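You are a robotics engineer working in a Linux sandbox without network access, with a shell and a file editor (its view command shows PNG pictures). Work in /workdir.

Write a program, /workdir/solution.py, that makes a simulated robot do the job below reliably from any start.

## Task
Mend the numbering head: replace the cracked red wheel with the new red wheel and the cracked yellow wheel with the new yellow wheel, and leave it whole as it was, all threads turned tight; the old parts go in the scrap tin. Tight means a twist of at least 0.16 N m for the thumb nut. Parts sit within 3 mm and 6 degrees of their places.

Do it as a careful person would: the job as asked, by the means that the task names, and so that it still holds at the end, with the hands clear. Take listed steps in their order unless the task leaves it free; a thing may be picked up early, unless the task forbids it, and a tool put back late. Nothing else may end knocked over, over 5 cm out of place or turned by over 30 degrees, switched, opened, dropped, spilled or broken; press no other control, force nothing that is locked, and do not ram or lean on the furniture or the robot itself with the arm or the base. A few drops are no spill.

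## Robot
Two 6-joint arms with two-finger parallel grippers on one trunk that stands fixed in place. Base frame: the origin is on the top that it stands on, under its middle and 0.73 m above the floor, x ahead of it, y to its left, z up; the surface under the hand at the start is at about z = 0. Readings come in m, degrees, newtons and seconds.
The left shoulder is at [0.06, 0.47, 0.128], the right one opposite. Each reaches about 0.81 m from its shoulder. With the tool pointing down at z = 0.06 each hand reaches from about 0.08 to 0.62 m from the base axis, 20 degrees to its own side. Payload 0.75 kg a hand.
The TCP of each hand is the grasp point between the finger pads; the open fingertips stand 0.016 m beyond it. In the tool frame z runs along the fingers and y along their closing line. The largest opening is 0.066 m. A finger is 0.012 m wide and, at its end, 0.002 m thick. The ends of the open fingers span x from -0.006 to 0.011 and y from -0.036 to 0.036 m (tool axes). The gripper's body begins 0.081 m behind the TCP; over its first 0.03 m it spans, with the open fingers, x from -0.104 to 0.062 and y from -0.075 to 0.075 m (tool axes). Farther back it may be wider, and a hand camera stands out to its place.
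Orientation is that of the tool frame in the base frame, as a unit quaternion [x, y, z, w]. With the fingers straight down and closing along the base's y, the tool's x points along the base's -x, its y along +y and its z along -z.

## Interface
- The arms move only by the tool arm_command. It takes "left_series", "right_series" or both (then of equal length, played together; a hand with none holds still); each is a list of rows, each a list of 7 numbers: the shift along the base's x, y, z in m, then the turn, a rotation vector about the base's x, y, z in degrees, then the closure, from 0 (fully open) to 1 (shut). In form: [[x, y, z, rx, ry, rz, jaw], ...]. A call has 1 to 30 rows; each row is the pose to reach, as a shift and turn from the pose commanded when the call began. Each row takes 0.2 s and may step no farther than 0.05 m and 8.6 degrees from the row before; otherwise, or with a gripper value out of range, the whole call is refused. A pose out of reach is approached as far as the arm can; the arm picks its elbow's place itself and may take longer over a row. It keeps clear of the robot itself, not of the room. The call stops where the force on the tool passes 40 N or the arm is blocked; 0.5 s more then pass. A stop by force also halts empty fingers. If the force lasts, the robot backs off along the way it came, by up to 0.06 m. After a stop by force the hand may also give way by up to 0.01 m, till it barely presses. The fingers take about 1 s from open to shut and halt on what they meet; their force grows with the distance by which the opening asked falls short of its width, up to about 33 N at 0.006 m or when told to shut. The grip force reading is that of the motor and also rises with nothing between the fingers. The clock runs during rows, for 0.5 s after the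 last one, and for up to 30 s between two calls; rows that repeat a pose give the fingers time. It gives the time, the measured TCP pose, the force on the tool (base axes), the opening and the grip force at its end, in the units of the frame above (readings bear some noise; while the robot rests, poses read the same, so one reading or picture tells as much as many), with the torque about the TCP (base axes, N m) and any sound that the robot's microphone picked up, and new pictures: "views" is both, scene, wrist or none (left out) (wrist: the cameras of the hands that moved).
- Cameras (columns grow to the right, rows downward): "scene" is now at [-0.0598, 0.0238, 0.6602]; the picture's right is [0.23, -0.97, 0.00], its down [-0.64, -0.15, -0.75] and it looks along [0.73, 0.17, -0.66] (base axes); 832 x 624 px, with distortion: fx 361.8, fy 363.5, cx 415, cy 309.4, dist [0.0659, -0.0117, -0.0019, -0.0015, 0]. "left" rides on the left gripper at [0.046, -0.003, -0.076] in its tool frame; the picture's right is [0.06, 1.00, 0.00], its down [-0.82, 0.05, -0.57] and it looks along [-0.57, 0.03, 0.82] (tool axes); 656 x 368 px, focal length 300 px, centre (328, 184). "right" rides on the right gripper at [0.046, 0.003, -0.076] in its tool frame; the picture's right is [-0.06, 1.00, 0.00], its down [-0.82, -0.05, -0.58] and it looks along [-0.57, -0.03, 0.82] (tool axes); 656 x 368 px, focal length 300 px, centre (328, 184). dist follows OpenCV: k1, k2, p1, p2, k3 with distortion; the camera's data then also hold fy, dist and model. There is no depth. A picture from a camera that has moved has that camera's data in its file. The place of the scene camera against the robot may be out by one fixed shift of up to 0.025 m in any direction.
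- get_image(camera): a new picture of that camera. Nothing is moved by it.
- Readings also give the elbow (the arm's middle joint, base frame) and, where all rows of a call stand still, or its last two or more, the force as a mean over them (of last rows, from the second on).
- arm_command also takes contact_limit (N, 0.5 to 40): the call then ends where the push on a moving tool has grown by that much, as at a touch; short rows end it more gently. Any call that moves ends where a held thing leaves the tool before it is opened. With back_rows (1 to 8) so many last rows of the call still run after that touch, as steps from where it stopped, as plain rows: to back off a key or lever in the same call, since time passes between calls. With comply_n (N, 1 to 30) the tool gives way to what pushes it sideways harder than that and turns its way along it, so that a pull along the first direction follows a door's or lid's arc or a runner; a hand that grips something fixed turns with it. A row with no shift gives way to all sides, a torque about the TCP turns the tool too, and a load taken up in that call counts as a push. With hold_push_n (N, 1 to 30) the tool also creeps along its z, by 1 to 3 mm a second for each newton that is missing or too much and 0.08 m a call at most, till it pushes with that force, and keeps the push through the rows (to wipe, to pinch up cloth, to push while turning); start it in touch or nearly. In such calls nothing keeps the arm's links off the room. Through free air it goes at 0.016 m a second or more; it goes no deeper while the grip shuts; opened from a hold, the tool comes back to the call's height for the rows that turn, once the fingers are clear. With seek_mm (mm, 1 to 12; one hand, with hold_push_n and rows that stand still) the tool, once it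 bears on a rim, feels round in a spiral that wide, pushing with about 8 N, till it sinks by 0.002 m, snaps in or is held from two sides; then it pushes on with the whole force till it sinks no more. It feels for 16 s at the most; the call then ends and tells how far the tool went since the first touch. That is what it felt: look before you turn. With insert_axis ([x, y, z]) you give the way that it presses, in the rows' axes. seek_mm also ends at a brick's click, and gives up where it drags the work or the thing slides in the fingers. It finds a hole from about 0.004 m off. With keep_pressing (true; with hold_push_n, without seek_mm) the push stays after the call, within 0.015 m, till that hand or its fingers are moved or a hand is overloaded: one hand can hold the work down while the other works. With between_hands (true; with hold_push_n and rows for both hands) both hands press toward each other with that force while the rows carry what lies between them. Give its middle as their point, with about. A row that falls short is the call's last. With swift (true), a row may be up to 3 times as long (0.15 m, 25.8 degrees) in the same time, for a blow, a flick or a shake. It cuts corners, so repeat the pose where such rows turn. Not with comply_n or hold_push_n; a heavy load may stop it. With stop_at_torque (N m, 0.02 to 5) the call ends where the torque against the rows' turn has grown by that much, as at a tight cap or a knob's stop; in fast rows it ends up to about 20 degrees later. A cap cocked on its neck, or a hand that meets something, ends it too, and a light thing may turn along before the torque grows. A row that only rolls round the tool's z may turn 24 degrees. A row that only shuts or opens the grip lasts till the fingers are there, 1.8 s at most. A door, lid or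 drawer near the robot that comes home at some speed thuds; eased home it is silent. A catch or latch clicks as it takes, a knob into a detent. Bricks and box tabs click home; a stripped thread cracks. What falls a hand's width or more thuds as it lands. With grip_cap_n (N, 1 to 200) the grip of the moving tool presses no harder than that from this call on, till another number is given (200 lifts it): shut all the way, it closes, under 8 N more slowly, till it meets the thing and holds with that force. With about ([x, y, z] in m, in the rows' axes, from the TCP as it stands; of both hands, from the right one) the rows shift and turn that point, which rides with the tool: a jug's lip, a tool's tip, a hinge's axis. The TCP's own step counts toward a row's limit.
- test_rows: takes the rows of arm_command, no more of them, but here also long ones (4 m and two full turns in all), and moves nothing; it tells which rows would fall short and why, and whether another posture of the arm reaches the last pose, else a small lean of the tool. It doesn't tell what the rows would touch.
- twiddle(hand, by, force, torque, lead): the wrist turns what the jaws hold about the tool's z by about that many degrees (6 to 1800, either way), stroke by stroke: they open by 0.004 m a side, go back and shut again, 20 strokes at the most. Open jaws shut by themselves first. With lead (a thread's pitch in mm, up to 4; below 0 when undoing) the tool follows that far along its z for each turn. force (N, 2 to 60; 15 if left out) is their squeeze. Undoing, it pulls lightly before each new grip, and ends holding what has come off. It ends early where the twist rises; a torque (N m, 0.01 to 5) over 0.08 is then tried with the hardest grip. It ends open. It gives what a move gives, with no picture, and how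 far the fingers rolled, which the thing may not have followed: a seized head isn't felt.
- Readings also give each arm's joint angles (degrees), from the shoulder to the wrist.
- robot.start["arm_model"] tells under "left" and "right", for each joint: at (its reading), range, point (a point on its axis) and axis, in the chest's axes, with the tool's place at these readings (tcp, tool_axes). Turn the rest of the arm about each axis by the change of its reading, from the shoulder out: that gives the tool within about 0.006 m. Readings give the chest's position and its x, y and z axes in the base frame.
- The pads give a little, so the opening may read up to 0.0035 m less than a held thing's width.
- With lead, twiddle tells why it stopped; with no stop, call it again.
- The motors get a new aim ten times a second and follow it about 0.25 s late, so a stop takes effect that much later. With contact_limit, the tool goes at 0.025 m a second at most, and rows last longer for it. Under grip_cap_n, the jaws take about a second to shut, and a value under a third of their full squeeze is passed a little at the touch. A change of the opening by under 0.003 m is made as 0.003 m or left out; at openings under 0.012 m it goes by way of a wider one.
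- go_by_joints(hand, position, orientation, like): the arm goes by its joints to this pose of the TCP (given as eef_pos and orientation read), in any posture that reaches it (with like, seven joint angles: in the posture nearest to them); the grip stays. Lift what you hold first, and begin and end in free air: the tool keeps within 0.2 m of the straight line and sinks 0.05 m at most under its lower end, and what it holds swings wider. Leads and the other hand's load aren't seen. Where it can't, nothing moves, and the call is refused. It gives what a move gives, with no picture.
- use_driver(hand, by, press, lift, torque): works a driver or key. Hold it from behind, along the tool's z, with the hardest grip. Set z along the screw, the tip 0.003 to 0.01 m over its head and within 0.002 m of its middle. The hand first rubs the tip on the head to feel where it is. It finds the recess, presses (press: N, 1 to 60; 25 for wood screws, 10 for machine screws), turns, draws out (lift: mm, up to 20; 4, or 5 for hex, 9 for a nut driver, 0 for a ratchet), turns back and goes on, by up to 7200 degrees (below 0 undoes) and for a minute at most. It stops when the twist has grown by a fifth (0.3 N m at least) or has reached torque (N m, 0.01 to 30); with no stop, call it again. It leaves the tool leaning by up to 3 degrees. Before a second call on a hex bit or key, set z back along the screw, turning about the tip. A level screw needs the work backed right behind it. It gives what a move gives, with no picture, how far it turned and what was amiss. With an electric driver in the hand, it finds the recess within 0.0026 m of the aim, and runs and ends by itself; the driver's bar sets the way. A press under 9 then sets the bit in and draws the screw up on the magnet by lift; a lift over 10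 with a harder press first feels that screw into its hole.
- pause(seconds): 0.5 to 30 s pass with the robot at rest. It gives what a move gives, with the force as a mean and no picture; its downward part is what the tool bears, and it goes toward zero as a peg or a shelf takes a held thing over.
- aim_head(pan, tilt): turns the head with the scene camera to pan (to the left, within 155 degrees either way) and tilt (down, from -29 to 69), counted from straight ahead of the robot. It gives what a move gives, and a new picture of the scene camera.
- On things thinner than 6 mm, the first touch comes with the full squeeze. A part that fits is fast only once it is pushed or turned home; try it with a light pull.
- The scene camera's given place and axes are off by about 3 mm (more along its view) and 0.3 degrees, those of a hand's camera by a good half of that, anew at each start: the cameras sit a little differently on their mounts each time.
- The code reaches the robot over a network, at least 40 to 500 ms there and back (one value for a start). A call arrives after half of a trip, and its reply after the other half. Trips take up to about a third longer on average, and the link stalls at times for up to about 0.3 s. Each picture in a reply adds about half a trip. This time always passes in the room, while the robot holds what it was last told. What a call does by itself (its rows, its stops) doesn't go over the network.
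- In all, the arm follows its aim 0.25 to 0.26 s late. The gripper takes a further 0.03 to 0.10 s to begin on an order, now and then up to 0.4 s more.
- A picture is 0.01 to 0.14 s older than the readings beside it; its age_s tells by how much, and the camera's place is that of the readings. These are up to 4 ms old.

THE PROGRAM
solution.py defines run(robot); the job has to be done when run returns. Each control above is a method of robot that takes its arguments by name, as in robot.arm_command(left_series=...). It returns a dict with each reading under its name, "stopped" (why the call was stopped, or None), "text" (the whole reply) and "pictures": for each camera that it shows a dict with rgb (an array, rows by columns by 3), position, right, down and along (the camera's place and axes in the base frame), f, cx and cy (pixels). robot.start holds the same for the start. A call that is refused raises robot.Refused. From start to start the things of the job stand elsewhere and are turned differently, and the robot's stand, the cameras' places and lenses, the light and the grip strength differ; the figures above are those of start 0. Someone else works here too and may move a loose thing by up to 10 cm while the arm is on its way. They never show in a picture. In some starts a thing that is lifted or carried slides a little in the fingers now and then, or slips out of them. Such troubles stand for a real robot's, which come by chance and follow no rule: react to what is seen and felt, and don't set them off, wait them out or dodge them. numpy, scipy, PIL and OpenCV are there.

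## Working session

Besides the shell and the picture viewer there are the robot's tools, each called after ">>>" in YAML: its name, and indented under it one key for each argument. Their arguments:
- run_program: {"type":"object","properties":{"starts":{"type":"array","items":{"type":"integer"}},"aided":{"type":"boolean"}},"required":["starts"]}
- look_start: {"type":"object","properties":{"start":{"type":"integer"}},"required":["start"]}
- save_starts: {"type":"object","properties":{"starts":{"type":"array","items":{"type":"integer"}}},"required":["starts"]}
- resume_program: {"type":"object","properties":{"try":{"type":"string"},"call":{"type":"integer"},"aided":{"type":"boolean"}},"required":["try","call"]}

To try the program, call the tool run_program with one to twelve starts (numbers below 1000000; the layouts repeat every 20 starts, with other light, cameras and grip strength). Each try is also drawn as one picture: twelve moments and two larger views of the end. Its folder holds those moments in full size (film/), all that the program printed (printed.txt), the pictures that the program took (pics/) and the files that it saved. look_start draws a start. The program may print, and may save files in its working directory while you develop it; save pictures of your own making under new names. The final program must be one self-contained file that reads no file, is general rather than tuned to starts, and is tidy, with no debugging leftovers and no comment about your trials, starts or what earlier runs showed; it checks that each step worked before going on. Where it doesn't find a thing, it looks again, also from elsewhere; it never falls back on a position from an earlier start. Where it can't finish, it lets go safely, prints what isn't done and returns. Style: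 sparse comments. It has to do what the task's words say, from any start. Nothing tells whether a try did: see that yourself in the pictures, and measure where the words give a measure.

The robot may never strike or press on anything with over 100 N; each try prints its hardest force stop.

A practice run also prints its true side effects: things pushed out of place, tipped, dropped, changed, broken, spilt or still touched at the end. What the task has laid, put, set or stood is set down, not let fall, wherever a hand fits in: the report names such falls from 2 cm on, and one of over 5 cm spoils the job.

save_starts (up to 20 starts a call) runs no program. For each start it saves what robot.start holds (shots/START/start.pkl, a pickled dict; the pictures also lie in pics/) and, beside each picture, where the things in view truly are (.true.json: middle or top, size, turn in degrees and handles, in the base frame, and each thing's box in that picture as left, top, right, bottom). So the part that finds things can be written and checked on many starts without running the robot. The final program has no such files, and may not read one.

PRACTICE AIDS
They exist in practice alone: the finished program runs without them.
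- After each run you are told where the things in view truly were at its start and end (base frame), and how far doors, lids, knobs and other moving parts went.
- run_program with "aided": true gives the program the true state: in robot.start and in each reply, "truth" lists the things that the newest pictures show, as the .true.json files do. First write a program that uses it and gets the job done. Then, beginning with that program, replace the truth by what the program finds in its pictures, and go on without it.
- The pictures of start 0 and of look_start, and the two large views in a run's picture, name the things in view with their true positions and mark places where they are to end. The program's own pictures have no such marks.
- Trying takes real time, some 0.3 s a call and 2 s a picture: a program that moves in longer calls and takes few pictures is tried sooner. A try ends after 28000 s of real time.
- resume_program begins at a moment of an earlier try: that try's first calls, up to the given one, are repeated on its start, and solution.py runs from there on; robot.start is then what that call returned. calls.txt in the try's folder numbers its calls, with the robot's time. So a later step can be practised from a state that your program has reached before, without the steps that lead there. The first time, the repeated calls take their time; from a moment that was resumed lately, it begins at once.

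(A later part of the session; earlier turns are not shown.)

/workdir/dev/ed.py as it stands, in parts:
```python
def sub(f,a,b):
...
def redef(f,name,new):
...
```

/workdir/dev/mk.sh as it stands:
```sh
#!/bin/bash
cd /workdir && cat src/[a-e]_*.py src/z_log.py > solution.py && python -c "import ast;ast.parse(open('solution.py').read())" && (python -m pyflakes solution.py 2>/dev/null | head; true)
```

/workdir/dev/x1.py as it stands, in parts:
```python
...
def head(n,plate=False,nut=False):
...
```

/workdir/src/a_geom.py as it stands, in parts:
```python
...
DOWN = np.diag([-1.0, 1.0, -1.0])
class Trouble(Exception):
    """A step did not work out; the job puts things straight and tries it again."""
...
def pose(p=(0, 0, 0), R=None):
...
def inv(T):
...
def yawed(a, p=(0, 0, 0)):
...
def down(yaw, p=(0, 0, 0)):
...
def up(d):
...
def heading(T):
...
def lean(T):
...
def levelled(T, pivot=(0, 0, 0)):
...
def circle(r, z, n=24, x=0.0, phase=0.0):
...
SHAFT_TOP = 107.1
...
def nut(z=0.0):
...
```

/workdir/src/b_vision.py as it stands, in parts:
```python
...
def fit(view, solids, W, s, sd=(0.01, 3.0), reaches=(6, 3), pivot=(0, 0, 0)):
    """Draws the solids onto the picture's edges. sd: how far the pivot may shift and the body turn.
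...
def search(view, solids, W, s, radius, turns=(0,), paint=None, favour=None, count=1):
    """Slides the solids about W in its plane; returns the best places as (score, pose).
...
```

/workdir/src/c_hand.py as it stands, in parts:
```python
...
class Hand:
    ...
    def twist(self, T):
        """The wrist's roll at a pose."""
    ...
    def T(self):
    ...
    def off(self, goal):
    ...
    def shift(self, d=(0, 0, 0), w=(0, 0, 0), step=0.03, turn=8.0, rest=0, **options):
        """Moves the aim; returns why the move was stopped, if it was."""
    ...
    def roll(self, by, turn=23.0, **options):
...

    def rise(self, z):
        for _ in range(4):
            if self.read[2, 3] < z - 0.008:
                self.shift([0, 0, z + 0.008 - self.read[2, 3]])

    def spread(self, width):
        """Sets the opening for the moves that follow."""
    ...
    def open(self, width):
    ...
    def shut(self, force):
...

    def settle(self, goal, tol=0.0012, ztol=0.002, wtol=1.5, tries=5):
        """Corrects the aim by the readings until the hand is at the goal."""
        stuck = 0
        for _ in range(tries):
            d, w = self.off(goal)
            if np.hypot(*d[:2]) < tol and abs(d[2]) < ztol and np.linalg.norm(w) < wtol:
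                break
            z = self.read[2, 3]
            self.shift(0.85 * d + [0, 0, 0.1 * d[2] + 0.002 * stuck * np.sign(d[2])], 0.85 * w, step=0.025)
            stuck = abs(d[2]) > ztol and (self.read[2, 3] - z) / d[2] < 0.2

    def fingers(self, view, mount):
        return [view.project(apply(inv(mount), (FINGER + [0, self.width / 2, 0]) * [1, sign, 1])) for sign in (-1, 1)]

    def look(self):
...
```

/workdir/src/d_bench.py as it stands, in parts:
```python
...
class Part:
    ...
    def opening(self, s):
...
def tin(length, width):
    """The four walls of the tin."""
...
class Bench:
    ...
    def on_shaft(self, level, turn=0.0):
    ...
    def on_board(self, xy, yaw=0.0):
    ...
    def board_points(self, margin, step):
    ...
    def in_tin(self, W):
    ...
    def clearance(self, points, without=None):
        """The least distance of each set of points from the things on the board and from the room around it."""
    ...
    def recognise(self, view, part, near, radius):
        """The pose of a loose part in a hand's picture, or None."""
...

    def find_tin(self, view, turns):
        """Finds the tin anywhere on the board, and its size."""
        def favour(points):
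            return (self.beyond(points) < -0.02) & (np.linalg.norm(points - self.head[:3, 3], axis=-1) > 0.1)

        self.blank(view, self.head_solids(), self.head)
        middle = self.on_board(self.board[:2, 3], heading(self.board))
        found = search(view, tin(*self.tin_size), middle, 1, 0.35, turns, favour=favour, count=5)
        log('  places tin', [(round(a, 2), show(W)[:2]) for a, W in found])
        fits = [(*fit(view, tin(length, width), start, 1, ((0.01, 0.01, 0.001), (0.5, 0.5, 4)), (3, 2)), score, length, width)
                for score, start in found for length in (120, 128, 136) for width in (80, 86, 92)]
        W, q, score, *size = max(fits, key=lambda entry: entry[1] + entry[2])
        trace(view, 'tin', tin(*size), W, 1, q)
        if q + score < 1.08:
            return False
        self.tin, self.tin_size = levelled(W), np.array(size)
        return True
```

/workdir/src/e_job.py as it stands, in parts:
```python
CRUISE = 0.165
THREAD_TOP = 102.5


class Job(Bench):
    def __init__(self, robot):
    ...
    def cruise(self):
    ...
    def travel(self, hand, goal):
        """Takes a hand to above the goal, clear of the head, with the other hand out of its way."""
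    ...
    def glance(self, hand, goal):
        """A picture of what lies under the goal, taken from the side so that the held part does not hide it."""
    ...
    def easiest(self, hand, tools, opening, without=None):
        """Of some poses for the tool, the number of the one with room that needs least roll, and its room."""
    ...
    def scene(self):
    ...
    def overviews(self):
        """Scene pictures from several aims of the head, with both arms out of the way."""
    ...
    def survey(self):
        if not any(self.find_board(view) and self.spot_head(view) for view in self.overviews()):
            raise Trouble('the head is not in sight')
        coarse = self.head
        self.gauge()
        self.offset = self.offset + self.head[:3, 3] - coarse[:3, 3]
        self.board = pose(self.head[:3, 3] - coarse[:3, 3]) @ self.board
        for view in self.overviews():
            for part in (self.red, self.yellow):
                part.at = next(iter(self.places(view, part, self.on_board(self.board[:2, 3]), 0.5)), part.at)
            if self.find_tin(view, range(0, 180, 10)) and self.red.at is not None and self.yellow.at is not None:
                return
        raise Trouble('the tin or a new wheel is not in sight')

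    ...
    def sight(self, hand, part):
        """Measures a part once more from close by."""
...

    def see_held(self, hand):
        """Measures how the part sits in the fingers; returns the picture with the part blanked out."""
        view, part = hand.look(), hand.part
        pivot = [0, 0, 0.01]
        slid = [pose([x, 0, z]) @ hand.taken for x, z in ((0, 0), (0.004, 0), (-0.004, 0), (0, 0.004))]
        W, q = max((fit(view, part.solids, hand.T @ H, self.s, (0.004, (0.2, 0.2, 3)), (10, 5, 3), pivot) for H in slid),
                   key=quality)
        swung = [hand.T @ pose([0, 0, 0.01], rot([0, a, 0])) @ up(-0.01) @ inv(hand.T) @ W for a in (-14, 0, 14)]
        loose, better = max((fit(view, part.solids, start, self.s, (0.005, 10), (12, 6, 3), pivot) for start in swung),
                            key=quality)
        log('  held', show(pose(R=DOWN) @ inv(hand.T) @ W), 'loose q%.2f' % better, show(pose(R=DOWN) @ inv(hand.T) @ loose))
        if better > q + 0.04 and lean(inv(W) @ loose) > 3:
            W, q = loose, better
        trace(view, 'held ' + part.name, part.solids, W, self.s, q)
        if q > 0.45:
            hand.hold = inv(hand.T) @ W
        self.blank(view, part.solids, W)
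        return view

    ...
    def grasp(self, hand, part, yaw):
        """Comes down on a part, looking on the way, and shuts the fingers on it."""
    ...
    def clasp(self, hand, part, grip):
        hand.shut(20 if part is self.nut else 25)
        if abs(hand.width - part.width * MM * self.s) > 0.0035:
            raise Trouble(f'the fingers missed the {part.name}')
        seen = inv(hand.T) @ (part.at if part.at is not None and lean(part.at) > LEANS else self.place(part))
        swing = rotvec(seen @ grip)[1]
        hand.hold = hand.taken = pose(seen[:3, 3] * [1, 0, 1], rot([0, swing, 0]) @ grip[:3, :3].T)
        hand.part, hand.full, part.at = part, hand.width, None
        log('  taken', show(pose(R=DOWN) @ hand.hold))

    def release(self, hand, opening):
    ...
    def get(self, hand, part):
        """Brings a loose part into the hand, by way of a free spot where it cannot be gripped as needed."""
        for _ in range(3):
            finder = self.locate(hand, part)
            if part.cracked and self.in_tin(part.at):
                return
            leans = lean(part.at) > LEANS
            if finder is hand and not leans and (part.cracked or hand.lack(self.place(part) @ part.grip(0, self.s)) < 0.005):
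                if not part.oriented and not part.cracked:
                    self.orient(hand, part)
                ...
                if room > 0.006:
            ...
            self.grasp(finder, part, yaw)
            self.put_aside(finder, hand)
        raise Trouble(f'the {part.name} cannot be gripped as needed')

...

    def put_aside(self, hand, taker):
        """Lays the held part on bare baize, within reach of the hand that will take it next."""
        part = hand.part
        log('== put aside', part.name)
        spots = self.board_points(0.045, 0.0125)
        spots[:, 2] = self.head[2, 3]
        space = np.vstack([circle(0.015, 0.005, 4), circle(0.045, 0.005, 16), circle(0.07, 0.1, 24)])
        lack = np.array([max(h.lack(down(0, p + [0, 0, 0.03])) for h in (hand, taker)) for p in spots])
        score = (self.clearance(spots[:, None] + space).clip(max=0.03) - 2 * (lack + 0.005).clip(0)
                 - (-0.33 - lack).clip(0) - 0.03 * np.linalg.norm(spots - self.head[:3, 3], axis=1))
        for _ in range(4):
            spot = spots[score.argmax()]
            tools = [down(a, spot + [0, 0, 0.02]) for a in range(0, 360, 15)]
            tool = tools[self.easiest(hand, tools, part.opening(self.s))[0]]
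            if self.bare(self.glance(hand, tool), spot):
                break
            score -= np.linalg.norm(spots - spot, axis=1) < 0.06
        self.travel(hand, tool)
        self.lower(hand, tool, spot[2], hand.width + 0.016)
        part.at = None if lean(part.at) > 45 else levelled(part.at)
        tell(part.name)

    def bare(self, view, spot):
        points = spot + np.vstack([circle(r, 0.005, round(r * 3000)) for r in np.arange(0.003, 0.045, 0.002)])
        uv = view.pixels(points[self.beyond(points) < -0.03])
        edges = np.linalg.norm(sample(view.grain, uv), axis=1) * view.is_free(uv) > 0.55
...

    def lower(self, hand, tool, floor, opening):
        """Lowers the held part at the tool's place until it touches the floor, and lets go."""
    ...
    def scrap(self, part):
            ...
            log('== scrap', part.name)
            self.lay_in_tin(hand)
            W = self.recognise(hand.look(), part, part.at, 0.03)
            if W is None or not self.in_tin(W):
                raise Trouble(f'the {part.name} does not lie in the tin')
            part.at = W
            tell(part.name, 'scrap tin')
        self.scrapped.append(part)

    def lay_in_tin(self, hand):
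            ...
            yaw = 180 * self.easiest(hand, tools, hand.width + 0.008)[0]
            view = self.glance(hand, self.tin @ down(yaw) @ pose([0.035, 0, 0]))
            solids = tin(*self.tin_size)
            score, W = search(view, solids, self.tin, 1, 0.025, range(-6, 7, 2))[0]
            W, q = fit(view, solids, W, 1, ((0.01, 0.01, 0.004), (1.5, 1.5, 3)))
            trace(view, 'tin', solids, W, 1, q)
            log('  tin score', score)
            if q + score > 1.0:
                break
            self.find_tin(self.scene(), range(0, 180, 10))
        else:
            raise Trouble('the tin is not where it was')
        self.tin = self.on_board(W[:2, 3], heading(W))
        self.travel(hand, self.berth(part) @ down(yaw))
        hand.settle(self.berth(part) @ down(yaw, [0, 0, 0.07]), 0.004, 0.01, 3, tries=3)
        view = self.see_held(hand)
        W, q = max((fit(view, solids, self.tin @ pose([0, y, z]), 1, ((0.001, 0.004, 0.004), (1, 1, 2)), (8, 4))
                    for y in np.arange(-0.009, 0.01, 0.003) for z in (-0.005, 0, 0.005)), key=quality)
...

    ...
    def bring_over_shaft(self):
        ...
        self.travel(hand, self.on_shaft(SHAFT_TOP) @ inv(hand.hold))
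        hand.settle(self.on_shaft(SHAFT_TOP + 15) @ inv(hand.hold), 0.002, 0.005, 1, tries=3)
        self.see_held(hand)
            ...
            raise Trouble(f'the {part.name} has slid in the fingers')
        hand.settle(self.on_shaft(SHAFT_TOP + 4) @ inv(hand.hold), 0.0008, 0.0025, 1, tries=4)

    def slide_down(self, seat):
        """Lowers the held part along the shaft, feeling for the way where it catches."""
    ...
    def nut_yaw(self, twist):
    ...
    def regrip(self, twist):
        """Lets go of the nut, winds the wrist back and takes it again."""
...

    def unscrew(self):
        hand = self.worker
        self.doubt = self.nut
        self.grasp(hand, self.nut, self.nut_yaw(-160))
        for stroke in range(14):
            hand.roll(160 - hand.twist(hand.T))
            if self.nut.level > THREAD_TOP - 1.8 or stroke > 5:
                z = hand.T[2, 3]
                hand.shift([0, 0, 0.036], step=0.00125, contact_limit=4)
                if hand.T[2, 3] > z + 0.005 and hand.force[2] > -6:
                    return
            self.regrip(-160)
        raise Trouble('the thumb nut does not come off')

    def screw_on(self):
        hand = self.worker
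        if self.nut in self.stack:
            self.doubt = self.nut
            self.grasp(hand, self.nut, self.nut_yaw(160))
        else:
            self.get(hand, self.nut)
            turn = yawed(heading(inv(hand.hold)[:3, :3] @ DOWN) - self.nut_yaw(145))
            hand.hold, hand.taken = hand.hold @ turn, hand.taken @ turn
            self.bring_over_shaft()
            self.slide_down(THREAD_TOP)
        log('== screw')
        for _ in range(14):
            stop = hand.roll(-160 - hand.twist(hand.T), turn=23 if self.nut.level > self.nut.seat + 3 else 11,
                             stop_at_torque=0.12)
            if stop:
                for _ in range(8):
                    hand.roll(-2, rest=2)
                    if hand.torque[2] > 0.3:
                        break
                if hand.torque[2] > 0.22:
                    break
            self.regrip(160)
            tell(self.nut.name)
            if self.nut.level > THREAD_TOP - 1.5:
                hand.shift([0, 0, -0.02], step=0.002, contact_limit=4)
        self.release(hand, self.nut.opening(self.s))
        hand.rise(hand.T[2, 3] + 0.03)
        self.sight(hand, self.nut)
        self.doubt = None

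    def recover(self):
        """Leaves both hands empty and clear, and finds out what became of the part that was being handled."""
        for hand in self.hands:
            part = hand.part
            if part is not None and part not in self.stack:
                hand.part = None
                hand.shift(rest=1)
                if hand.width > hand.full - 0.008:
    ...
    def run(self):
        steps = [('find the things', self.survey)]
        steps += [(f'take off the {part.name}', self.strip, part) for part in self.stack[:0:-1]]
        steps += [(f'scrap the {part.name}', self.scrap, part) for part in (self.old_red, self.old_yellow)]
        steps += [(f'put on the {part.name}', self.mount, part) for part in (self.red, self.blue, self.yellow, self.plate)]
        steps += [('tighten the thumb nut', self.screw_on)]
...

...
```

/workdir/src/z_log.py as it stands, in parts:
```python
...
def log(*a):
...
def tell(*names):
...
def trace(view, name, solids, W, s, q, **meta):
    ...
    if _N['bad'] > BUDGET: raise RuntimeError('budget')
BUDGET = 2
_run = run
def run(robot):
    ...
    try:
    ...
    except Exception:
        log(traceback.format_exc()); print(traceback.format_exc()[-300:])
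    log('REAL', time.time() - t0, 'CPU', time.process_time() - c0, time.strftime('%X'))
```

```bash
cd /workdir && cat > /tmp/p1.py <<'EOF'
exec(open('dev/ed.py').read())
redef('c','settle','''
    def settle(self, goal, tol=0.0012, ztol=0.002, wtol=1.5, tries=5):
        """Corrects the aim by the readings until the hand is at the goal. Rising is jerky, so too low is better."""
        stuck = 0
        for _ in range(tries):
            d, w = self.off(goal)
            level = -ztol < d[2] < 2.2 * ztol
            if level and np.hypot(*d[:2]) < tol and np.linalg.norm(w) < wtol:
                break
            z = self.read[2, 3]
            dz = min(d[2], 0) if level else 0.95 * d[2] + 0.002 * stuck * np.sign(d[2])
            self.shift([*0.85 * d[:2], dz], 0.85 * w, step=0.025)
            stuck = not level and (self.read[2, 3] - z) / d[2] < 0.2
''')
redef('c','rise','''
    def rise(self, z):
        for _ in range(4):
            if self.read[2, 3] < z - 0.008:
                self.shift(*self.off(up(z + 0.008 - self.read[2, 3]) @ self.T))
''')
redef('e','put_aside','''
    def put_aside(self, hand, taker):
        """Lays the held part on bare baize, within reach of the hand that will take it next."""
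        part = hand.part
        log('== put aside', part.name)
        spots = self.board_points(0.04, 0.01)
        spots[:, 2] = self.head[2, 3]
        space = np.vstack([circle(0.015, 0.005, 4), circle(0.036, 0.005, 16), circle(0.065, 0.1, 24)])
        room = self.clearance(spots[:, None] + space)
        lack = {h: np.array([h.lack(down(0, p + [0, 0, 0.03])) for p in spots]) for h in self.hands}
        score = room.clip(max=0.035) + 10 * room.clip(max=0) - 0.03 * np.linalg.norm(spots - self.head[:3, 3], axis=1)
        score -= sum(np.interp(lack[h], (-0.53, -0.33, -0.06, -0.005, 0.5), (0.2, 0, 0, 0.005, 1)) for h in (hand, taker))
        if hand is taker:
            score -= 0.3 * (0.06 - np.maximum(*lack.values())).clip(0)
        for _ in range(5):
            spot = spots[score.argmax()]
            tools = [down(a, spot + [0, 0, 0.02]) for a in range(0, 360, 15)]
            tool = tools[self.easiest(hand, tools, part.opening(self.s))[0]]
            if self.bare(self.glance(hand, tool), spot):
                break
            score -= np.linalg.norm(spots - spot, axis=1) < 0.04
        self.travel(hand, tool)
        self.lower(hand, tool, spot[2], hand.width + 0.016)
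        part.at = None if lean(part.at) > 45 else levelled(part.at)
''')
sub('e','np.arange(0.003, 0.045, 0.002)','np.arange(0.003, 0.035, 0.002)')
sub('e','''            self.lay_in_tin(hand)
            W = self.recognise(hand.look(), part, part.at, 0.03)
            if W is None or not self.in_tin(W):
''','''            self.lay_in_tin(hand)
            hand.rise(self.cruise())
            view = hand.look()
            W = self.recognise(view, part, part.at, 0.03)
            if W is None or not self.see_tin(view) or not self.in_tin(W):
''')
sub('e','''            view = self.glance(hand, self.tin @ down(yaw) @ pose([0.035, 0, 0]))
            solids = tin(*self.tin_size)
            score, W = search(view, solids, self.tin, 1, 0.025, range(-6, 7, 2))[0]
            W, q = fit(view, solids, W, 1, ((0.01, 0.01, 0.004), (1.5, 1.5, 3)))
            trace(view, 'tin', solids, W, 1, q)
            log('  tin score', score)
            if q + score > 1.0:
                break
            self.find_tin(self.scene(), range(0, 180, 10))
        else:
            raise Trouble('the tin is not where it was')
        self.tin = self.on_board(W[:2, 3], heading(W))
''','''            if self.see_tin(self.glance(hand, self.tin @ down(yaw) @ pose([0.035, 0, 0]))):
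                break
        else:
            raise Trouble('the tin is not where it was')
''')
sub('e','''        view = self.see_held(hand)
        W, q = max((fit(view, solids, self.tin''','''        view, solids = self.see_held(hand), tin(*self.tin_size)
        W, q = max((fit(view, solids, self.tin''')
sub('e','''    def see_held(self, hand):''','''    def see_tin(self, view):
        """Measures the tin in a hand's picture; if it is not there, looks for it from afar and returns False."""
        solids = tin(*self.tin_size)
        score, W = search(view, solids, self.tin, 1, 0.025, range(-6, 7, 2))[0]
        W, q = fit(view, solids, W, 1, ((0.01, 0.01, 0.004), (1.5, 1.5, 3)))
        trace(view, 'tin', solids, W, 1, q)
        log('  tin score', score)
        if q + score > 1.0:
            self.tin = self.on_board(W[:2, 3], heading(W))
        elif not any(self.find_tin(view) for view in self.overviews()):
            raise Trouble('the tin is not in sight')
        return q + score > 1.0

    def see_held(self, hand):''')
sub('e','self.find_tin(view, range(0, 180, 10))','self.find_tin(view)')
sub('d','def find_tin(self, view, turns):','def find_tin(self, view):')
sub('d','0.35, turns, favour','0.35, range(0, 180, 10), favour')
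redef('e','scene','')
sub('e','''        steps += [(f'take off the {part.name}', self.strip, part) for part in self.stack[:0:-1]]
        steps += [(f'scrap the {part.name}', self.scrap, part) for part in (self.old_red, self.old_yellow)]
''','''        for part in self.stack[:0:-1]:
            steps += [(f'take off the {part.name}', self.strip, part)]
            steps += [(f'scrap the {part.name}', self.scrap, part)] * part.cracked
''')
sub('e','''        hand.settle(self.on_shaft(SHAFT_TOP + 15) @ inv(hand.hold), 0.002, 0.005, 1, tries=3)''','''        hand.settle(self.on_shaft(SHAFT_TOP + 20) @ inv(hand.hold), 0.002, 0.005, 1, tries=3)''')
sub('e','''        hand.settle(self.on_shaft(SHAFT_TOP + 4) @ inv(hand.hold), 0.0008, 0.0025, 1, tries=4)''','''        hand.settle(self.on_shaft(SHAFT_TOP + 6) @ inv(hand.hold), 0.0008, 0.0025, 1, tries=3)''')
sub('e','''        hand.shut(20 if part is self.nut else 25)''','''        hand.shut(28)''')
redef('e','unscrew','''
    def unscrew(self):
        hand = self.worker
        self.doubt = self.nut
        self.grasp(hand, self.nut, self.nut_yaw(-STROKE))
        # Bearing down keeps the loose block from turning along.
        hand.shift([0, 0, -0.03], step=0.003, contact_limit=7)
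        hand.roll(40, turn=5, hold_push_n=8)
        for stroke in range(14):
            hand.roll(STROKE - hand.twist(hand.T))
            if self.nut.level > THREAD_TOP - 1.8 or stroke > 5:
                z = hand.T[2, 3]
                hand.shift([0, 0, 0.036], step=0.00125, contact_limit=4)
                if hand.T[2, 3] > z + 0.005 and hand.force[2] > -6:
                    return
            self.regrip(-STROKE)
        raise Trouble('the thumb nut does not come off')
''')
redef('e','screw_on','''
    def screw_on(self):
        hand, part = self.worker, self.nut
        if part in self.stack:
            self.doubt = part
            self.grasp(hand, part, self.nut_yaw(STROKE))
        else:
            self.get(hand, part)
            turn = yawed(heading(inv(hand.hold)[:3, :3] @ DOWN) - self.nut_yaw(STROKE - 15))
            hand.hold, hand.taken = hand.hold @ turn, hand.taken @ turn
            self.bring_over_shaft()
            self.slide_down(THREAD_TOP)
        log('== screw')
        for _ in range(14):
            near = part.level < part.seat + 3.5
            if hand.roll(-STROKE - hand.twist(hand.T), turn=6 if near else 23, stop_at_torque=0.12) and near:
                if self.tighten():
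                    break
            self.regrip(STROKE)
            tell(part.name)
            if part.level > THREAD_TOP - 1.5 or part.level < part.seat + 3.5:
                hand.shift([0, 0, -0.03], step=0.003, contact_limit=5)
        else:
            raise Trouble('the thumb nut does not get tight')
        self.release(hand, part.opening(self.s))
        hand.rise(hand.T[2, 3] + 0.03)
        self.sight(hand, part)
        tell(part.name, 'service block')
        self.doubt = None

    def tighten(self):
        """Turns the nut on in small steps; True if it then bears well over the twist that is asked."""
        hand, twists = self.worker, [0.0]
        while np.mean(twists[-2:]) < 1.8 * TIGHT and len(twists) < 12 and hand.twist(hand.T) > -169:
            hand.roll(-2, rest=1, hold_push_n=6)
            twists.append(hand.torque[2])
        return np.mean(twists[-2:]) > 1.55 * TIGHT
''')
sub('e','THREAD_TOP = 102.5\n','THREAD_TOP = 102.5\nSTROKE = 158\nTIGHT = 0.16\n')
sub('z','BUDGET = 2','BUDGET = 8')
sub('z',"print(traceback.format_exc()[-300:])","print(traceback.format_exc()[-80:])")
EOF
python /tmp/p1.py && dev/mk.sh && cat > dev/ov.sh <<'EOF'
#!/bin/bash
# overview of a run: troubles and end
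for d in /workdir/runs/$1_start*; do echo "--- $(basename $d)"; awk -v all="$2" '/^  #/{n=$1" "$2} /^=====/{step=$0} /^== /{sub_=$0} /TROUBLE/{print n, $0, "|", substr(step,7), "|", substr(sub_,4)} /REAL|Error|REFUSED/{print n,$0} all&&/^==/{print n,$0}' $d/log.txt | cut -c1-190; done
EOF
chmod +x dev/ov.sh
```

```text
(no output)
```

>>> run_program:
  starts: [0,1,3,4,5,6,7,8]
  aided: true

```text
start 0: the program ran to its end; ended at 171 s after 111 calls; force stops 0; side effects: none; picture: runs/015_start0/film.png
truly, at the start (base frame, m): white wheel middle [0.35, 0.026, 0.047], turned -95.0 degrees; red wheel middle [0.379, 0.148, 0.018], turned -86.0 degrees; blue wheel middle [0.35, 0.026, 0.073], turned -95.0 degrees; yellow wheel middle [0.493, 0.319, 0.018], turned 40.0 degrees; end plate middle [0.35, 0.019, 0.098], turned -95.0 degrees; thumb nut middle [0.35, 0.026, 0.111], turned -95.0 degrees; cracked red wheel middle [0.35, 0.026, 0.06], turned -95.0 degrees; cracked yellow wheel middle [0.35, 0.026, 0.086], turned -95.0 degrees; scrap tin top [0.386, -0.185, 0.015], turned -95.0 degrees; scrap tin middle [0.386, -0.185, 0.022], turned -95.0 degrees; service block middle [0.35, 0.026, 0.063], turned -95.0 degrees; grey baize board middle [0.35, 0.026, 0.005], turned -95.0 degrees; leaflet middle [0.594, -0.156, 0.131], turned -91.0 degrees; sleeve heat sealer bar middle [0.628, 0.228, 0.096], turned to -0.0 degrees (shut 0.0, open 24.0); sleeve heat sealer middle [0.617, 0.229, 0.038], turned -95.0 degrees; library seal press lever middle [0.339, 0.484, 0.132], turned to -0.0 degrees (shut 0.0, open 26.0)
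truly, at the end (base frame, m): white wheel middle [0.362, 0.014, 0.047], turned -118.0 degrees; red wheel middle [0.379, 0.148, 0.018], turned -86.0 degrees; blue wheel middle [0.361, 0.014, 0.073], turned -122.0 degrees; yellow wheel middle [0.493, 0.319, 0.018], turned 40.0 degrees; end plate middle [0.357, 0.008, 0.098], turned -122.0 degrees; thumb nut middle [0.361, 0.014, 0.115], turned 130.0 degrees; cracked red wheel middle [0.362, 0.014, 0.06], turned -122.0 degrees; cracked yellow wheel middle [0.361, 0.014, 0.087], turned -129.0 degrees; scrap tin top [0.386, -0.185, 0.015], turned -95.0 degrees; library seal press lever middle [0.339, 0.484, 0.132], turned to -0.0 degrees (shut 0.0, open 26.0); library seal press seal die middle [0.366, 0.482, 0.058], slid to -0.0 (shut 0.0, open 0.016); library seal press middle [0.366, 0.482, 0.05], turned -95.0 degrees; numbering press knob middle [0.26, -0.663, 0.075], turned to -0.0 degrees (shut 0.0, open 18.0); postage printer print key middle [0.543, -0.477, 0.13], slid to -0.0 (shut 0.0, open 0.003); hole punch lever middle [0.361, 0.673, 0.075], turned to -0.0 degrees (shut 0.0, open 20.0); numbering press middle [0.263, -0.664, 0.043], turned -95.0 degrees
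truly, parts that move: sleeve heat sealer bar turns from 0 (shut) to 24 (open) degrees: -0 at the start, -0 to -0 on the way, -0 at the end; library seal press lever turns from 0 (shut) to 26 (open) degrees: -0 at the start, -0 to -0 on the way, -0 at the end; library seal press seal die slides from 0 (shut) to 16 (open) mm: -0 at the start, -0 to -0 on the way, -0 at the end; postage printer print key slides from 0 (shut) to 3 (open) mm: -0 at the start, -0 to -0 on the way, -0 at the end; coin counting bank zero key slides from 0 (shut) to 3 (open) mm: -0 at the start, -0 to -0 on the way, -0 at the end; numbering press knob turns from 0 (shut) to 18 (open) degrees: -0 at the start, -0 to -0 on the way, -0 at the end; hole punch lever turns from 0 (shut) to 20 (open) degrees: -0 at the start, -0 to -0 on the way, -0 at the end
Stopped, as the thumb nut is not on the shaft. Not done: take off the thumb nut, take off the end plate, take off the cracked yellow wheel, scrap the cracked yellow wheel, take off the blue wheel, take off the cracked red wheel, scrap the cracked red wheel, put on the red wheel, put on the blue wheel, put on the yellow wheel, put on the end plate, tighten the thumb nut.

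start 1: the program ran to its end; ended at 734 s after 490 calls; force stops 0; side effects: none; picture: runs/015_start1/film.png
truly, at the start (base frame, m): white wheel middle [0.341, 0.149, 0.042], turned -87.0 degrees; red wheel middle [0.378, 0.26, 0.013], turned -123.0 degrees; blue wheel middle [0.341, 0.149, 0.069], turned -87.0 degrees; yellow wheel middle [0.333, 0.478, 0.013], turned 148.0 degrees; end plate middle [0.342, 0.141, 0.094], turned -87.0 degrees; thumb nut middle [0.341, 0.149, 0.107], turned -87.0 degrees; cracked red wheel middle [0.341, 0.149, 0.055], turned -87.0 degrees; cracked yellow wheel middle [0.341, 0.149, 0.082], turned -87.0 degrees; scrap tin top [0.401, -0.05, 0.01], turned -87.0 degrees; scrap tin middle [0.401, -0.05, 0.018], turned -87.0 degrees; library seal press lever middle [0.27, 0.601, 0.128], turned to -0.0 degrees (shut 0.0, open 26.0); service block middle [0.341, 0.149, 0.058], turned -87.0 degrees; grey baize board middle [0.341, 0.149, 0.001], turned -87.0 degrees; sleeve heat sealer bar middle [0.59, 0.386, 0.091], turned to -0.0 degrees (shut 0.0, open 24.0); library seal press seal die middle [0.297, 0.603, 0.054], slid to -0.0 (shut 0.0, open 0.016); sleeve heat sealer middle [0.58, 0.385, 0.033], turned -87.0 degrees
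truly, at the end (base frame, m): white wheel middle [0.328, 0.146, 0.042], turned -103.0 degrees; red wheel middle [0.328, 0.146, 0.055], turned -103.0 degrees; blue wheel middle [0.328, 0.146, 0.069], turned -103.0 degrees; yellow wheel middle [0.328, 0.146, 0.082], turned -103.0 degrees; end plate middle [0.326, 0.138, 0.094], turned -102.0 degrees; thumb nut middle [0.328, 0.146, 0.107], turned 53.0 degrees; cracked red wheel middle [0.402, -0.018, 0.017], turned -69.0 degrees; cracked yellow wheel middle [0.405, -0.08, 0.017], turned -178.0 degrees; scrap tin top [0.402, -0.05, 0.01], turned -87.0 degrees; library seal press lever middle [0.27, 0.601, 0.128], turned to -0.0 degrees (shut 0.0, open 26.0); numbering press knob middle [0.342, -0.546, 0.07], turned to -0.0 degrees (shut 0.0, open 18.0); library seal press seal die middle [0.297, 0.603, 0.054], slid to -0.0 (shut 0.0, open 0.016); numbering press middle [0.346, -0.546, 0.038], turned -87.0 degrees; library seal press middle [0.297, 0.603, 0.045], turned -87.0 degrees; coin counting bank zero key middle [0.505, 0.667, 0.075], slid to -0.0 (shut 0.0, open 0.003); sleeve heat sealer bar middle [0.59, 0.386, 0.091], turned to -0.0 degrees (shut 0.0, open 24.0)
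truly, parts that move: library seal press lever turns from 0 (shut) to 26 (open) degrees: -0 at the start, -0 to -0 on the way, -0 at the end; sleeve heat sealer bar turns from 0 (shut) to 24 (open) degrees: -0 at the start, -0 to -0 on the way, -0 at the end; library seal press seal die slides from 0 (shut) to 16 (open) mm: -0 at the start, -0 to -0 on the way, -0 at the end; coin counting bank zero key slides from 0 (shut) to 3 (open) mm: -0 at the start, -0 to -0 on the way, -0 at the end; hole punch lever turns from 0 (shut) to 20 (open) degrees: -0 at the start, -0 to -0 on the way, -0 at the end; numbering press knob turns from 0 (shut) to 18 (open) degrees: -0 at the start, -0 to -0 on the way, -0 at the end; postage printer print key slides from 0 (shut) to 3 (open) mm: -0 at the start, -0 to -0 on the way, -0 at the end

start 3: the program ran to its end; ended at 610 s after 450 calls; force stops 0; side effects: none; picture: runs/015_start3/film.png
truly, at the start (base frame, m): white wheel middle [0.325, -0.016, 0.041], turned -97.0 degrees; red wheel middle [0.346, 0.096, 0.012], turned -132.0 degrees; blue wheel middle [0.325, -0.016, 0.067], turned -97.0 degrees; yellow wheel middle [0.41, 0.283, 0.012], turned 18.0 degrees; end plate middle [0.324, -0.024, 0.092], turned -97.0 degrees; thumb nut middle [0.325, -0.016, 0.104], turned -97.0 degrees; cracked red wheel middle [0.325, -0.016, 0.054], turned -97.0 degrees; cracked yellow wheel middle [0.325, -0.016, 0.08], turned -97.0 degrees; scrap tin top [0.354, -0.223, 0.01], turned -97.0 degrees; scrap tin middle [0.354, -0.223, 0.017], turned -97.0 degrees; service block middle [0.325, -0.016, 0.057], turned -97.0 degrees; grey baize board middle [0.325, -0.016, 0.0], turned -97.0 degrees; leaflet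 middle [0.565, -0.18, 0.133], turned -98.0 degrees; sleeve heat sealer bar middle [0.61, 0.176, 0.091], turned to -0.0 degrees (shut 0.0, open 24.0); sleeve heat sealer middle [0.599, 0.177, 0.032], turned -97.0 degrees; library seal press lever middle [0.33, 0.442, 0.127], turned to -0.0 degrees (shut 0.0, open 26.0)
truly, at the end (base frame, m): white wheel middle [0.327, -0.018, 0.041], turned -100.0 degrees; red wheel middle [0.327, -0.018, 0.054], turned -100.0 degrees; blue wheel middle [0.327, -0.018, 0.067], turned -100.0 degrees; yellow wheel middle [0.327, -0.018, 0.08], turned -100.0 degrees; end plate middle [0.326, -0.026, 0.092], turned -98.0 degrees; thumb nut middle [0.327, -0.018, 0.104], turned 103.0 degrees; cracked red wheel middle [0.355, -0.216, 0.016], turned -115.0 degrees; cracked yellow wheel middle [0.35, -0.259, 0.016], turned -114.0 degrees; scrap tin top [0.354, -0.222, 0.01], turned -97.0 degrees; library seal press lever middle [0.33, 0.442, 0.127], turned to -0.0 degrees (shut 0.0, open 26.0); library seal press seal die middle [0.357, 0.438, 0.053], slid to -0.0 (shut 0.0, open 0.016); postage printer print key middle [0.501, -0.526, 0.125], slid to -0.0 (shut 0.0, open 0.003); hole punch lever middle [0.358, 0.63, 0.069], turned to -0.0 degrees (shut 0.0, open 20.0); library seal press middle [0.357, 0.438, 0.044], turned -97.0 degrees; numbering press knob middle [0.211, -0.702, 0.069], turned to -0.0 degrees (shut 0.0, open 18.0); hole punch middle [0.357, 0.63, 0.025], turned -97.0 degrees
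truly, parts that move: sleeve heat sealer bar turns from 0 (shut) to 24 (open) degrees: -0 at the start, -0 to -0 on the way, -0 at the end; library seal press lever turns from 0 (shut) to 26 (open) degrees: -0 at the start, -0 to -0 on the way, -0 at the end; library seal press seal die slides from 0 (shut) to 16 (open) mm: -0 at the start, -0 to -0 on the way, -0 at the end; postage printer print key slides from 0 (shut) to 3 (open) mm: -0 at the start, -0 to -0 on the way, -0 at the end; coin counting bank zero key slides from 0 (shut) to 3 (open) mm: -0 at the start, -0 to -0 on the way, -0 at the end; hole punch lever turns from 0 (shut) to 20 (open) degrees: -0 at the start, -0 to -0 on the way, -0 at the end; numbering press knob turns from 0 (shut) to 18 (open) degrees: -0 at the start, -0 to -0 on the way, -0 at the end

start 4: the program ran to its end; ended at 630 s after 495 calls; force stops 0; side effects: none; picture: runs/015_start4/film.png
truly, at the start (base frame, m): white wheel middle [0.362, 0.107, 0.048], turned -97.0 degrees; red wheel middle [0.476, 0.186, 0.018], turned -60.0 degrees; blue wheel middle [0.362, 0.107, 0.075], turned -97.0 degrees; yellow wheel middle [0.45, 0.39, 0.018], turned 134.0 degrees; end plate middle [0.361, 0.099, 0.101], turned -97.0 degrees; thumb nut middle [0.362, 0.107, 0.114], turned -97.0 degrees; cracked red wheel middle [0.362, 0.107, 0.061], turned -97.0 degrees; cracked yellow wheel middle [0.362, 0.107, 0.089], turned -97.0 degrees; scrap tin top [0.391, -0.094, 0.015], turned -97.0 degrees; scrap tin middle [0.391, -0.094, 0.022], turned -97.0 degrees; service block middle [0.362, 0.107, 0.064], turned -97.0 degrees; grey baize board middle [0.362, 0.107, 0.005], turned -97.0 degrees; leaflet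 middle [0.616, -0.078, 0.122], turned -103.0 degrees; picture postcard middle [0.732, -0.124, 0.308], turned -97.0 degrees; library seal press lever middle [0.366, 0.565, 0.132], turned to -0.0 degrees (shut 0.0, open 26.0); postage printer print key middle [0.537, -0.403, 0.13], slid to -0.0 (shut 0.0, open 0.003)
truly, at the end (base frame, m): white wheel middle [0.363, 0.108, 0.048], turned -99.0 degrees; red wheel middle [0.363, 0.108, 0.061], turned -99.0 degrees; blue wheel middle [0.363, 0.108, 0.075], turned -99.0 degrees; yellow wheel middle [0.363, 0.108, 0.089], turned -99.0 degrees; end plate middle [0.361, 0.099, 0.101], turned -97.0 degrees; thumb nut middle [0.363, 0.107, 0.114], turned 64.0 degrees; cracked red wheel middle [0.394, -0.067, 0.022], turned -150.0 degrees; cracked yellow wheel middle [0.388, -0.115, 0.022], turned 174.0 degrees; scrap tin top [0.392, -0.094, 0.015], turned -97.0 degrees; library seal press lever middle [0.366, 0.565, 0.132], turned to -0.0 degrees (shut 0.0, open 26.0); numbering press knob middle [0.248, -0.579, 0.075], turned to -0.0 degrees (shut 0.0, open 18.0); library seal press seal die middle [0.393, 0.562, 0.058], slid to -0.0 (shut 0.0, open 0.016); numbering press middle [0.251, -0.579, 0.043], turned -97.0 degrees; postage printer print key middle [0.537, -0.403, 0.13], slid to -0.0 (shut 0.0, open 0.003); library seal press middle [0.393, 0.562, 0.05], turned -97.0 degrees; postage printer middle [0.55, -0.404, 0.062], turned -97.0 degrees
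truly, parts that move: library seal press lever turns from 0 (shut) to 26 (open) degrees: -0 at the start, -0 to -0 on the way, -0 at the end; postage printer print key slides from 0 (shut) to 3 (open) mm: -0 at the start, -0 to -0 on the way, -0 at the end; library seal press seal die slides from 0 (shut) to 16 (open) mm: -0 at the start, -0 to -0 on the way, -0 at the end; numbering press knob turns from 0 (shut) to 18 (open) degrees: -0 at the start, -0 to -0 on the way, -0 at the end; hole punch lever turns from 0 (shut) to 20 (open) degrees: -0 at the start, -0 to -0 on the way, -0 at the end; sleeve heat sealer bar turns from 0 (shut) to 24 (open) degrees: -0 at the start, -0 to -0 on the way, -0 at the end; coin counting bank zero key slides from 0 (shut) to 3 (open) mm: -0 at the start, -0 to -0 on the way, -0 at the end

start 5: the program ran to its end; ended at 753 s after 558 calls; force stops 0; side effects: none; picture: runs/015_start5/film.png
truly, at the start (base frame, m): white wheel middle [0.322, 0.088, 0.043], turned -85.0 degrees; red wheel middle [0.388, 0.194, 0.013], turned 175.0 degrees; blue wheel middle [0.322, 0.088, 0.07], turned -85.0 degrees; yellow wheel middle [0.244, 0.368, 0.013], turned 71.0 degrees; end plate middle [0.323, 0.08, 0.096], turned -85.0 degrees; thumb nut middle [0.322, 0.088, 0.109], turned -85.0 degrees; cracked red wheel middle [0.322, 0.088, 0.056], turned -85.0 degrees; cracked yellow wheel middle [0.322, 0.088, 0.084], turned -85.0 degrees; scrap tin top [0.395, -0.107, 0.01], turned -85.0 degrees; numbering press knob middle [0.356, -0.606, 0.07], turned to -0.0 degrees (shut 0.0, open 18.0); postage printer print key middle [0.602, -0.373, 0.125], slid to -0.0 (shut 0.0, open 0.003); numbering press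 middle [0.36, -0.606, 0.038], turned -85.0 degrees; service block middle [0.322, 0.088, 0.059], turned -85.0 degrees; sleeve heat sealer bar middle [0.56, 0.336, 0.091], turned to -0.0 degrees (shut 0.0, open 24.0); grey baize board middle [0.322, 0.088, 0.001], turned -85.0 degrees; postage printer middle [0.614, -0.372, 0.058], turned -85.0 degrees
truly, at the end (base frame, m): white wheel middle [0.33, 0.102, 0.043], turned -69.0 degrees; red wheel middle [0.33, 0.102, 0.056], turned -69.0 degrees; blue wheel middle [0.33, 0.102, 0.07], turned -69.0 degrees; yellow wheel middle [0.33, 0.102, 0.084], turned -69.0 degrees; end plate middle [0.332, 0.095, 0.096], turned -70.0 degrees; thumb nut middle [0.33, 0.102, 0.109], turned -110.0 degrees; cracked red wheel middle [0.396, -0.078, 0.017], turned -175.0 degrees; cracked yellow wheel middle [0.403, -0.135, 0.017], turned -102.0 degrees; scrap tin top [0.396, -0.107, 0.01], turned -84.0 degrees; library seal press lever middle [0.23, 0.537, 0.128], turned to -0.0 degrees (shut 0.0, open 26.0); library seal press seal die middle [0.257, 0.539, 0.054], slid to -0.0 (shut 0.0, open 0.016); numbering press knob middle [0.356, -0.606, 0.07], turned to -0.0 degrees (shut 0.0, open 18.0); library seal press middle [0.257, 0.539, 0.045], turned -85.0 degrees; coin counting bank zero key middle [0.462, 0.613, 0.075], slid to -0.0 (shut 0.0, open 0.003); numbering press middle [0.36, -0.606, 0.038], turned -85.0 degrees; coin counting bank lid middle [0.534, 0.655, 0.1], turned to -0.0 degrees (shut 0.0, open 100.0)
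truly, parts that move: numbering press knob turns from 0 (shut) to 18 (open) degrees: -0 at the start, -0 to -0 on the way, -0 at the end; postage printer print key slides from 0 (shut) to 3 (open) mm: -0 at the start, -0 to -0 on the way, -0 at the end; sleeve heat sealer bar turns from 0 (shut) to 24 (open) degrees: -0 at the start, -0 to -0 on the way, -0 at the end; library seal press lever turns from 0 (shut) to 26 (open) degrees: -0 at the start, -0 to -0 on the way, -0 at the end; library seal press seal die slides from 0 (shut) to 16 (open) mm: -0 at the start, -0 to -0 on the way, -0 at the end; coin counting bank zero key slides from 0 (shut) to 3 (open) mm: -0 at the start, -0 to -0 on the way, -0 at the end; hole punch lever turns from 0 (shut) to 20 (open) degrees: -0 at the start, -0 to -0 on the way, -0 at the end; coin counting bank lid turns from 0 (shut) to 100 (open) degrees: -0 at the start, -0 to -0 on the way, -0 at the end

start 6: the program ran to its end; ended at 674 s after 519 calls; force stops 0; side effects: none; picture: runs/015_start6/film.png
truly, at the start (base frame, m): white wheel middle [0.354, 0.194, 0.042], turned -91.0 degrees; red wheel middle [0.366, 0.329, 0.014], turned 49.0 degrees; blue wheel middle [0.354, 0.194, 0.068], turned -91.0 degrees; yellow wheel middle [0.358, 0.442, 0.014], turned 65.0 degrees; end plate middle [0.354, 0.187, 0.093], turned -91.0 degrees; thumb nut middle [0.354, 0.194, 0.106], turned -91.0 degrees; cracked red wheel middle [0.354, 0.194, 0.055], turned -91.0 degrees; cracked yellow wheel middle [0.354, 0.194, 0.081], turned -91.0 degrees; scrap tin top [0.406, -0.006, 0.011], turned -91.0 degrees; numbering press knob middle [0.312, -0.5, 0.07], turned to -0.0 degrees (shut 0.0, open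 18.0); numbering press middle [0.316, -0.5, 0.038], turned -91.0 degrees; postage printer print key middle [0.582, -0.295, 0.125], slid to -0.0 (shut 0.0, open 0.003); postcard bundle middle [0.614, -0.52, 0.05], turned -110.0 degrees; postcard bundle middle [0.603, -0.51, 0.028], turned -84.0 degrees; postcard bundle middle [0.608, -0.515, 0.006], turned -101.0 degrees; sleeve heat sealer bar middle [0.617, 0.415, 0.091], turned to -0.0 degrees (shut 0.0, open 24.0)
truly, at the end (base frame, m): white wheel middle [0.345, 0.196, 0.042], turned -117.0 degrees; red wheel middle [0.345, 0.196, 0.055], turned -117.0 degrees; blue wheel middle [0.345, 0.196, 0.068], turned -116.0 degrees; yellow wheel middle [0.345, 0.196, 0.081], turned -116.0 degrees; end plate middle [0.342, 0.19, 0.093], turned -114.0 degrees; thumb nut middle [0.345, 0.196, 0.106], turned -101.0 degrees; cracked red wheel middle [0.407, 0.022, 0.017], turned -110.0 degrees; cracked yellow wheel middle [0.406, -0.033, 0.017], turned -110.0 degrees; scrap tin top [0.406, -0.006, 0.011], turned -91.0 degrees; numbering press knob middle [0.312, -0.5, 0.07], turned to -0.0 degrees (shut 0.0, open 18.0); library seal press lever middle [0.311, 0.65, 0.128], turned to -0.0 degrees (shut 0.0, open 26.0); numbering press middle [0.316, -0.5, 0.038], turned -91.0 degrees; library seal press seal die middle [0.338, 0.649, 0.054], slid to -0.0 (shut 0.0, open 0.016); library seal press middle [0.338, 0.649, 0.045], turned -91.0 degrees; postage printer print key middle [0.582, -0.295, 0.125], slid to -0.0 (shut 0.0, open 0.003); service block middle [0.345, 0.196, 0.058], turned -116.0 degrees
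truly, parts that move: numbering press knob turns from 0 (shut) to 18 (open) degrees: -0 at the start, -0 to -0 on the way, -0 at the end; postage printer print key slides from 0 (shut) to 3 (open) mm: -0 at the start, -0 to -0 on the way, -0 at the end; sleeve heat sealer bar turns from 0 (shut) to 24 (open) degrees: -0 at the start, -0 to -0 on the way, -0 at the end; library seal press lever turns from 0 (shut) to 26 (open) degrees: -0 at the start, -0 to -0 on the way, -0 at the end; library seal press seal die slides from 0 (shut) to 16 (open) mm: -0 at the start, -0 to -0 on the way, -0 at the end; coin counting bank zero key slides from 0 (shut) to 3 (open) mm: -0 at the start, -0 to -0 on the way, -0 at the end

start 7: the program ran to its end; ended at 725 s after 478 calls; force stops 0; side effects: none; picture: runs/015_start7/film.png
truly, at the start (base frame, m): white wheel middle [0.353, 0.197, 0.041], turned -91.0 degrees; red wheel middle [0.398, 0.333, 0.014], turned -65.0 degrees; blue wheel middle [0.353, 0.197, 0.067], turned -91.0 degrees; yellow wheel middle [0.327, 0.508, 0.014], turned -42.0 degrees; end plate middle [0.353, 0.19, 0.091], turned -91.0 degrees; thumb nut middle [0.353, 0.197, 0.104], turned -91.0 degrees; cracked red wheel middle [0.353, 0.197, 0.054], turned -91.0 degrees; cracked yellow wheel middle [0.353, 0.197, 0.08], turned -91.0 degrees; scrap tin top [0.4, 0.001, 0.011], turned -91.0 degrees; scrap tin middle [0.4, 0.001, 0.018], turned -91.0 degrees; service block middle [0.353, 0.197, 0.057], turned -91.0 degrees; grey baize board middle [0.353, 0.197, 0.002], turned -91.0 degrees; leaflet middle [0.612, 0.066, 0.128], turned -89.0 degrees; library seal press lever middle [0.311, 0.653, 0.129], turned to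 -0.0 degrees (shut 0.0, open 26.0); sleeve heat sealer bar middle [0.617, 0.416, 0.092], turned to -0.0 degrees (shut 0.0, open 24.0); sleeve heat sealer middle [0.606, 0.417, 0.034], turned -91.0 degrees
truly, at the end (base frame, m): white wheel middle [0.354, 0.197, 0.041], turned -91.0 degrees; red wheel middle [0.353, 0.197, 0.054], turned -93.0 degrees; blue wheel middle [0.353, 0.196, 0.067], turned -88.0 degrees; yellow wheel middle [0.354, 0.197, 0.08], turned -90.0 degrees; end plate middle [0.354, 0.189, 0.091], turned -91.0 degrees; thumb nut middle [0.354, 0.196, 0.104], turned -137.0 degrees; cracked red wheel middle [0.403, 0.021, 0.018], turned -74.0 degrees; cracked yellow wheel middle [0.401, -0.025, 0.018], turned -73.0 degrees; scrap tin top [0.401, 0.0, 0.011], turned -91.0 degrees; numbering press knob middle [0.308, -0.497, 0.071], turned to -0.0 degrees (shut 0.0, open 18.0); library seal press lever middle [0.311, 0.653, 0.129], turned to -0.0 degrees (shut 0.0, open 26.0); numbering press middle [0.311, -0.497, 0.039], turned -91.0 degrees; library seal press seal die middle [0.339, 0.653, 0.055], slid to -0.0 (shut 0.0, open 0.016); library seal press middle [0.339, 0.653, 0.046], turned -91.0 degrees; postage printer print key middle [0.578, -0.293, 0.126], slid to -0.0 (shut 0.0, open 0.003); service block middle [0.354, 0.196, 0.057], turned -91.0 degrees
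truly, parts that move: library seal press lever turns from 0 (shut) to 26 (open) degrees: -0 at the start, -0 to -0 on the way, -0 at the end; sleeve heat sealer bar turns from 0 (shut) to 24 (open) degrees: -0 at the start, -0 to -0 on the way, -0 at the end; library seal press seal die slides from 0 (shut) to 16 (open) mm: -0 at the start, -0 to -0 on the way, -0 at the end; numbering press knob turns from 0 (shut) to 18 (open) degrees: -0 at the start, -0 to -0 on the way, -0 at the end; postage printer print key slides from 0 (shut) to 3 (open) mm: -0 at the start, -0 to -0 on the way, -0 at the end; coin counting bank zero key slides from 0 (shut) to 3 (open) mm: -0 at the start, -0 to -0 on the way, -0 at the end

start 8: the program ran to its end; ended at 554 s after 409 calls; force stops 0; side effects: none; picture: runs/015_start8/film.png
truly, at the start (base frame, m): white wheel middle [0.319, 0.208, 0.046], turned -92.0 degrees; red wheel middle [0.424, 0.326, 0.017], turned -106.0 degrees; blue wheel middle [0.319, 0.208, 0.074], turned -92.0 degrees; yellow wheel middle [0.438, 0.455, 0.017], turned 58.0 degrees; end plate middle [0.318, 0.2, 0.1], turned -92.0 degrees; thumb nut middle [0.319, 0.208, 0.113], turned -92.0 degrees; cracked red wheel middle [0.319, 0.208, 0.06], turned -92.0 degrees; cracked yellow wheel middle [0.319, 0.208, 0.088], turned -92.0 degrees; scrap tin top [0.362, -0.002, 0.013], turned -92.0 degrees; numbering press knob middle [0.261, -0.486, 0.073], turned to -0.0 degrees (shut 0.0, open 18.0); postcard bundle middle [0.562, -0.513, 0.053], turned -111.0 degrees; numbering press middle [0.264, -0.486, 0.041], turned -92.0 degrees; postcard bundle middle [0.551, -0.502, 0.031], turned -85.0 degrees; postage printer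 print key middle [0.535, -0.286, 0.128], slid to -0.0 (shut 0.0, open 0.003); postcard bundle middle [0.556, -0.507, 0.009], turned -102.0 degrees; postage printer middle [0.548, -0.287, 0.061], turned -92.0 degrees
truly, at the end (base frame, m): white wheel middle [0.319, 0.207, 0.046], turned -93.0 degrees; red wheel middle [0.319, 0.207, 0.06], turned -92.0 degrees; blue wheel middle [0.319, 0.207, 0.074], turned -92.0 degrees; yellow wheel middle [0.319, 0.207, 0.088], turned -93.0 degrees; end plate middle [0.319, 0.199, 0.1], turned -93.0 degrees; thumb nut middle [0.319, 0.207, 0.113], turned -169.0 degrees; cracked red wheel middle [0.365, 0.02, 0.02], turned -75.0 degrees; cracked yellow wheel middle [0.361, -0.028, 0.02], turned -75.0 degrees; scrap tin top [0.362, -0.003, 0.013], turned -92.0 degrees; numbering press knob middle [0.261, -0.486, 0.073], turned to -0.0 degrees (shut 0.0, open 18.0); library seal press lever middle [0.286, 0.664, 0.131], turned to -0.0 degrees (shut 0.0, open 26.0); numbering press middle [0.264, -0.486, 0.041], turned -92.0 degrees; library seal press seal die middle [0.313, 0.663, 0.057], slid to -0.0 (shut 0.0, open 0.016); library seal press middle [0.313, 0.663, 0.048], turned -92.0 degrees; postage printer print key middle [0.535, -0.286, 0.128], slid to -0.0 (shut 0.0, open 0.003); postcard bundle middle [0.562, -0.513, 0.053], turned -111.0 degrees
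truly, parts that move: numbering press knob turns from 0 (shut) to 18 (open) degrees: -0 at the start, -0 to -0 on the way, -0 at the end; postage printer print key slides from 0 (shut) to 3 (open) mm: -0 at the start, -0 to -0 on the way, -0 at the end; library seal press lever turns from 0 (shut) to 26 (open) degrees: -0 at the start, -0 to -0 on the way, -0 at the end; library seal press seal die slides from 0 (shut) to 16 (open) mm: -0 at the start, -0 to -0 on the way, -0 at the end; sleeve heat sealer bar turns from 0 (shut) to 24 (open) degrees: -0 at the start, -0 to -0 on the way, -0 at the end; coin counting bank zero key slides from 0 (shut) to 3 (open) mm: -0 at the start, -0 to -0 on the way, -0 at the end
```

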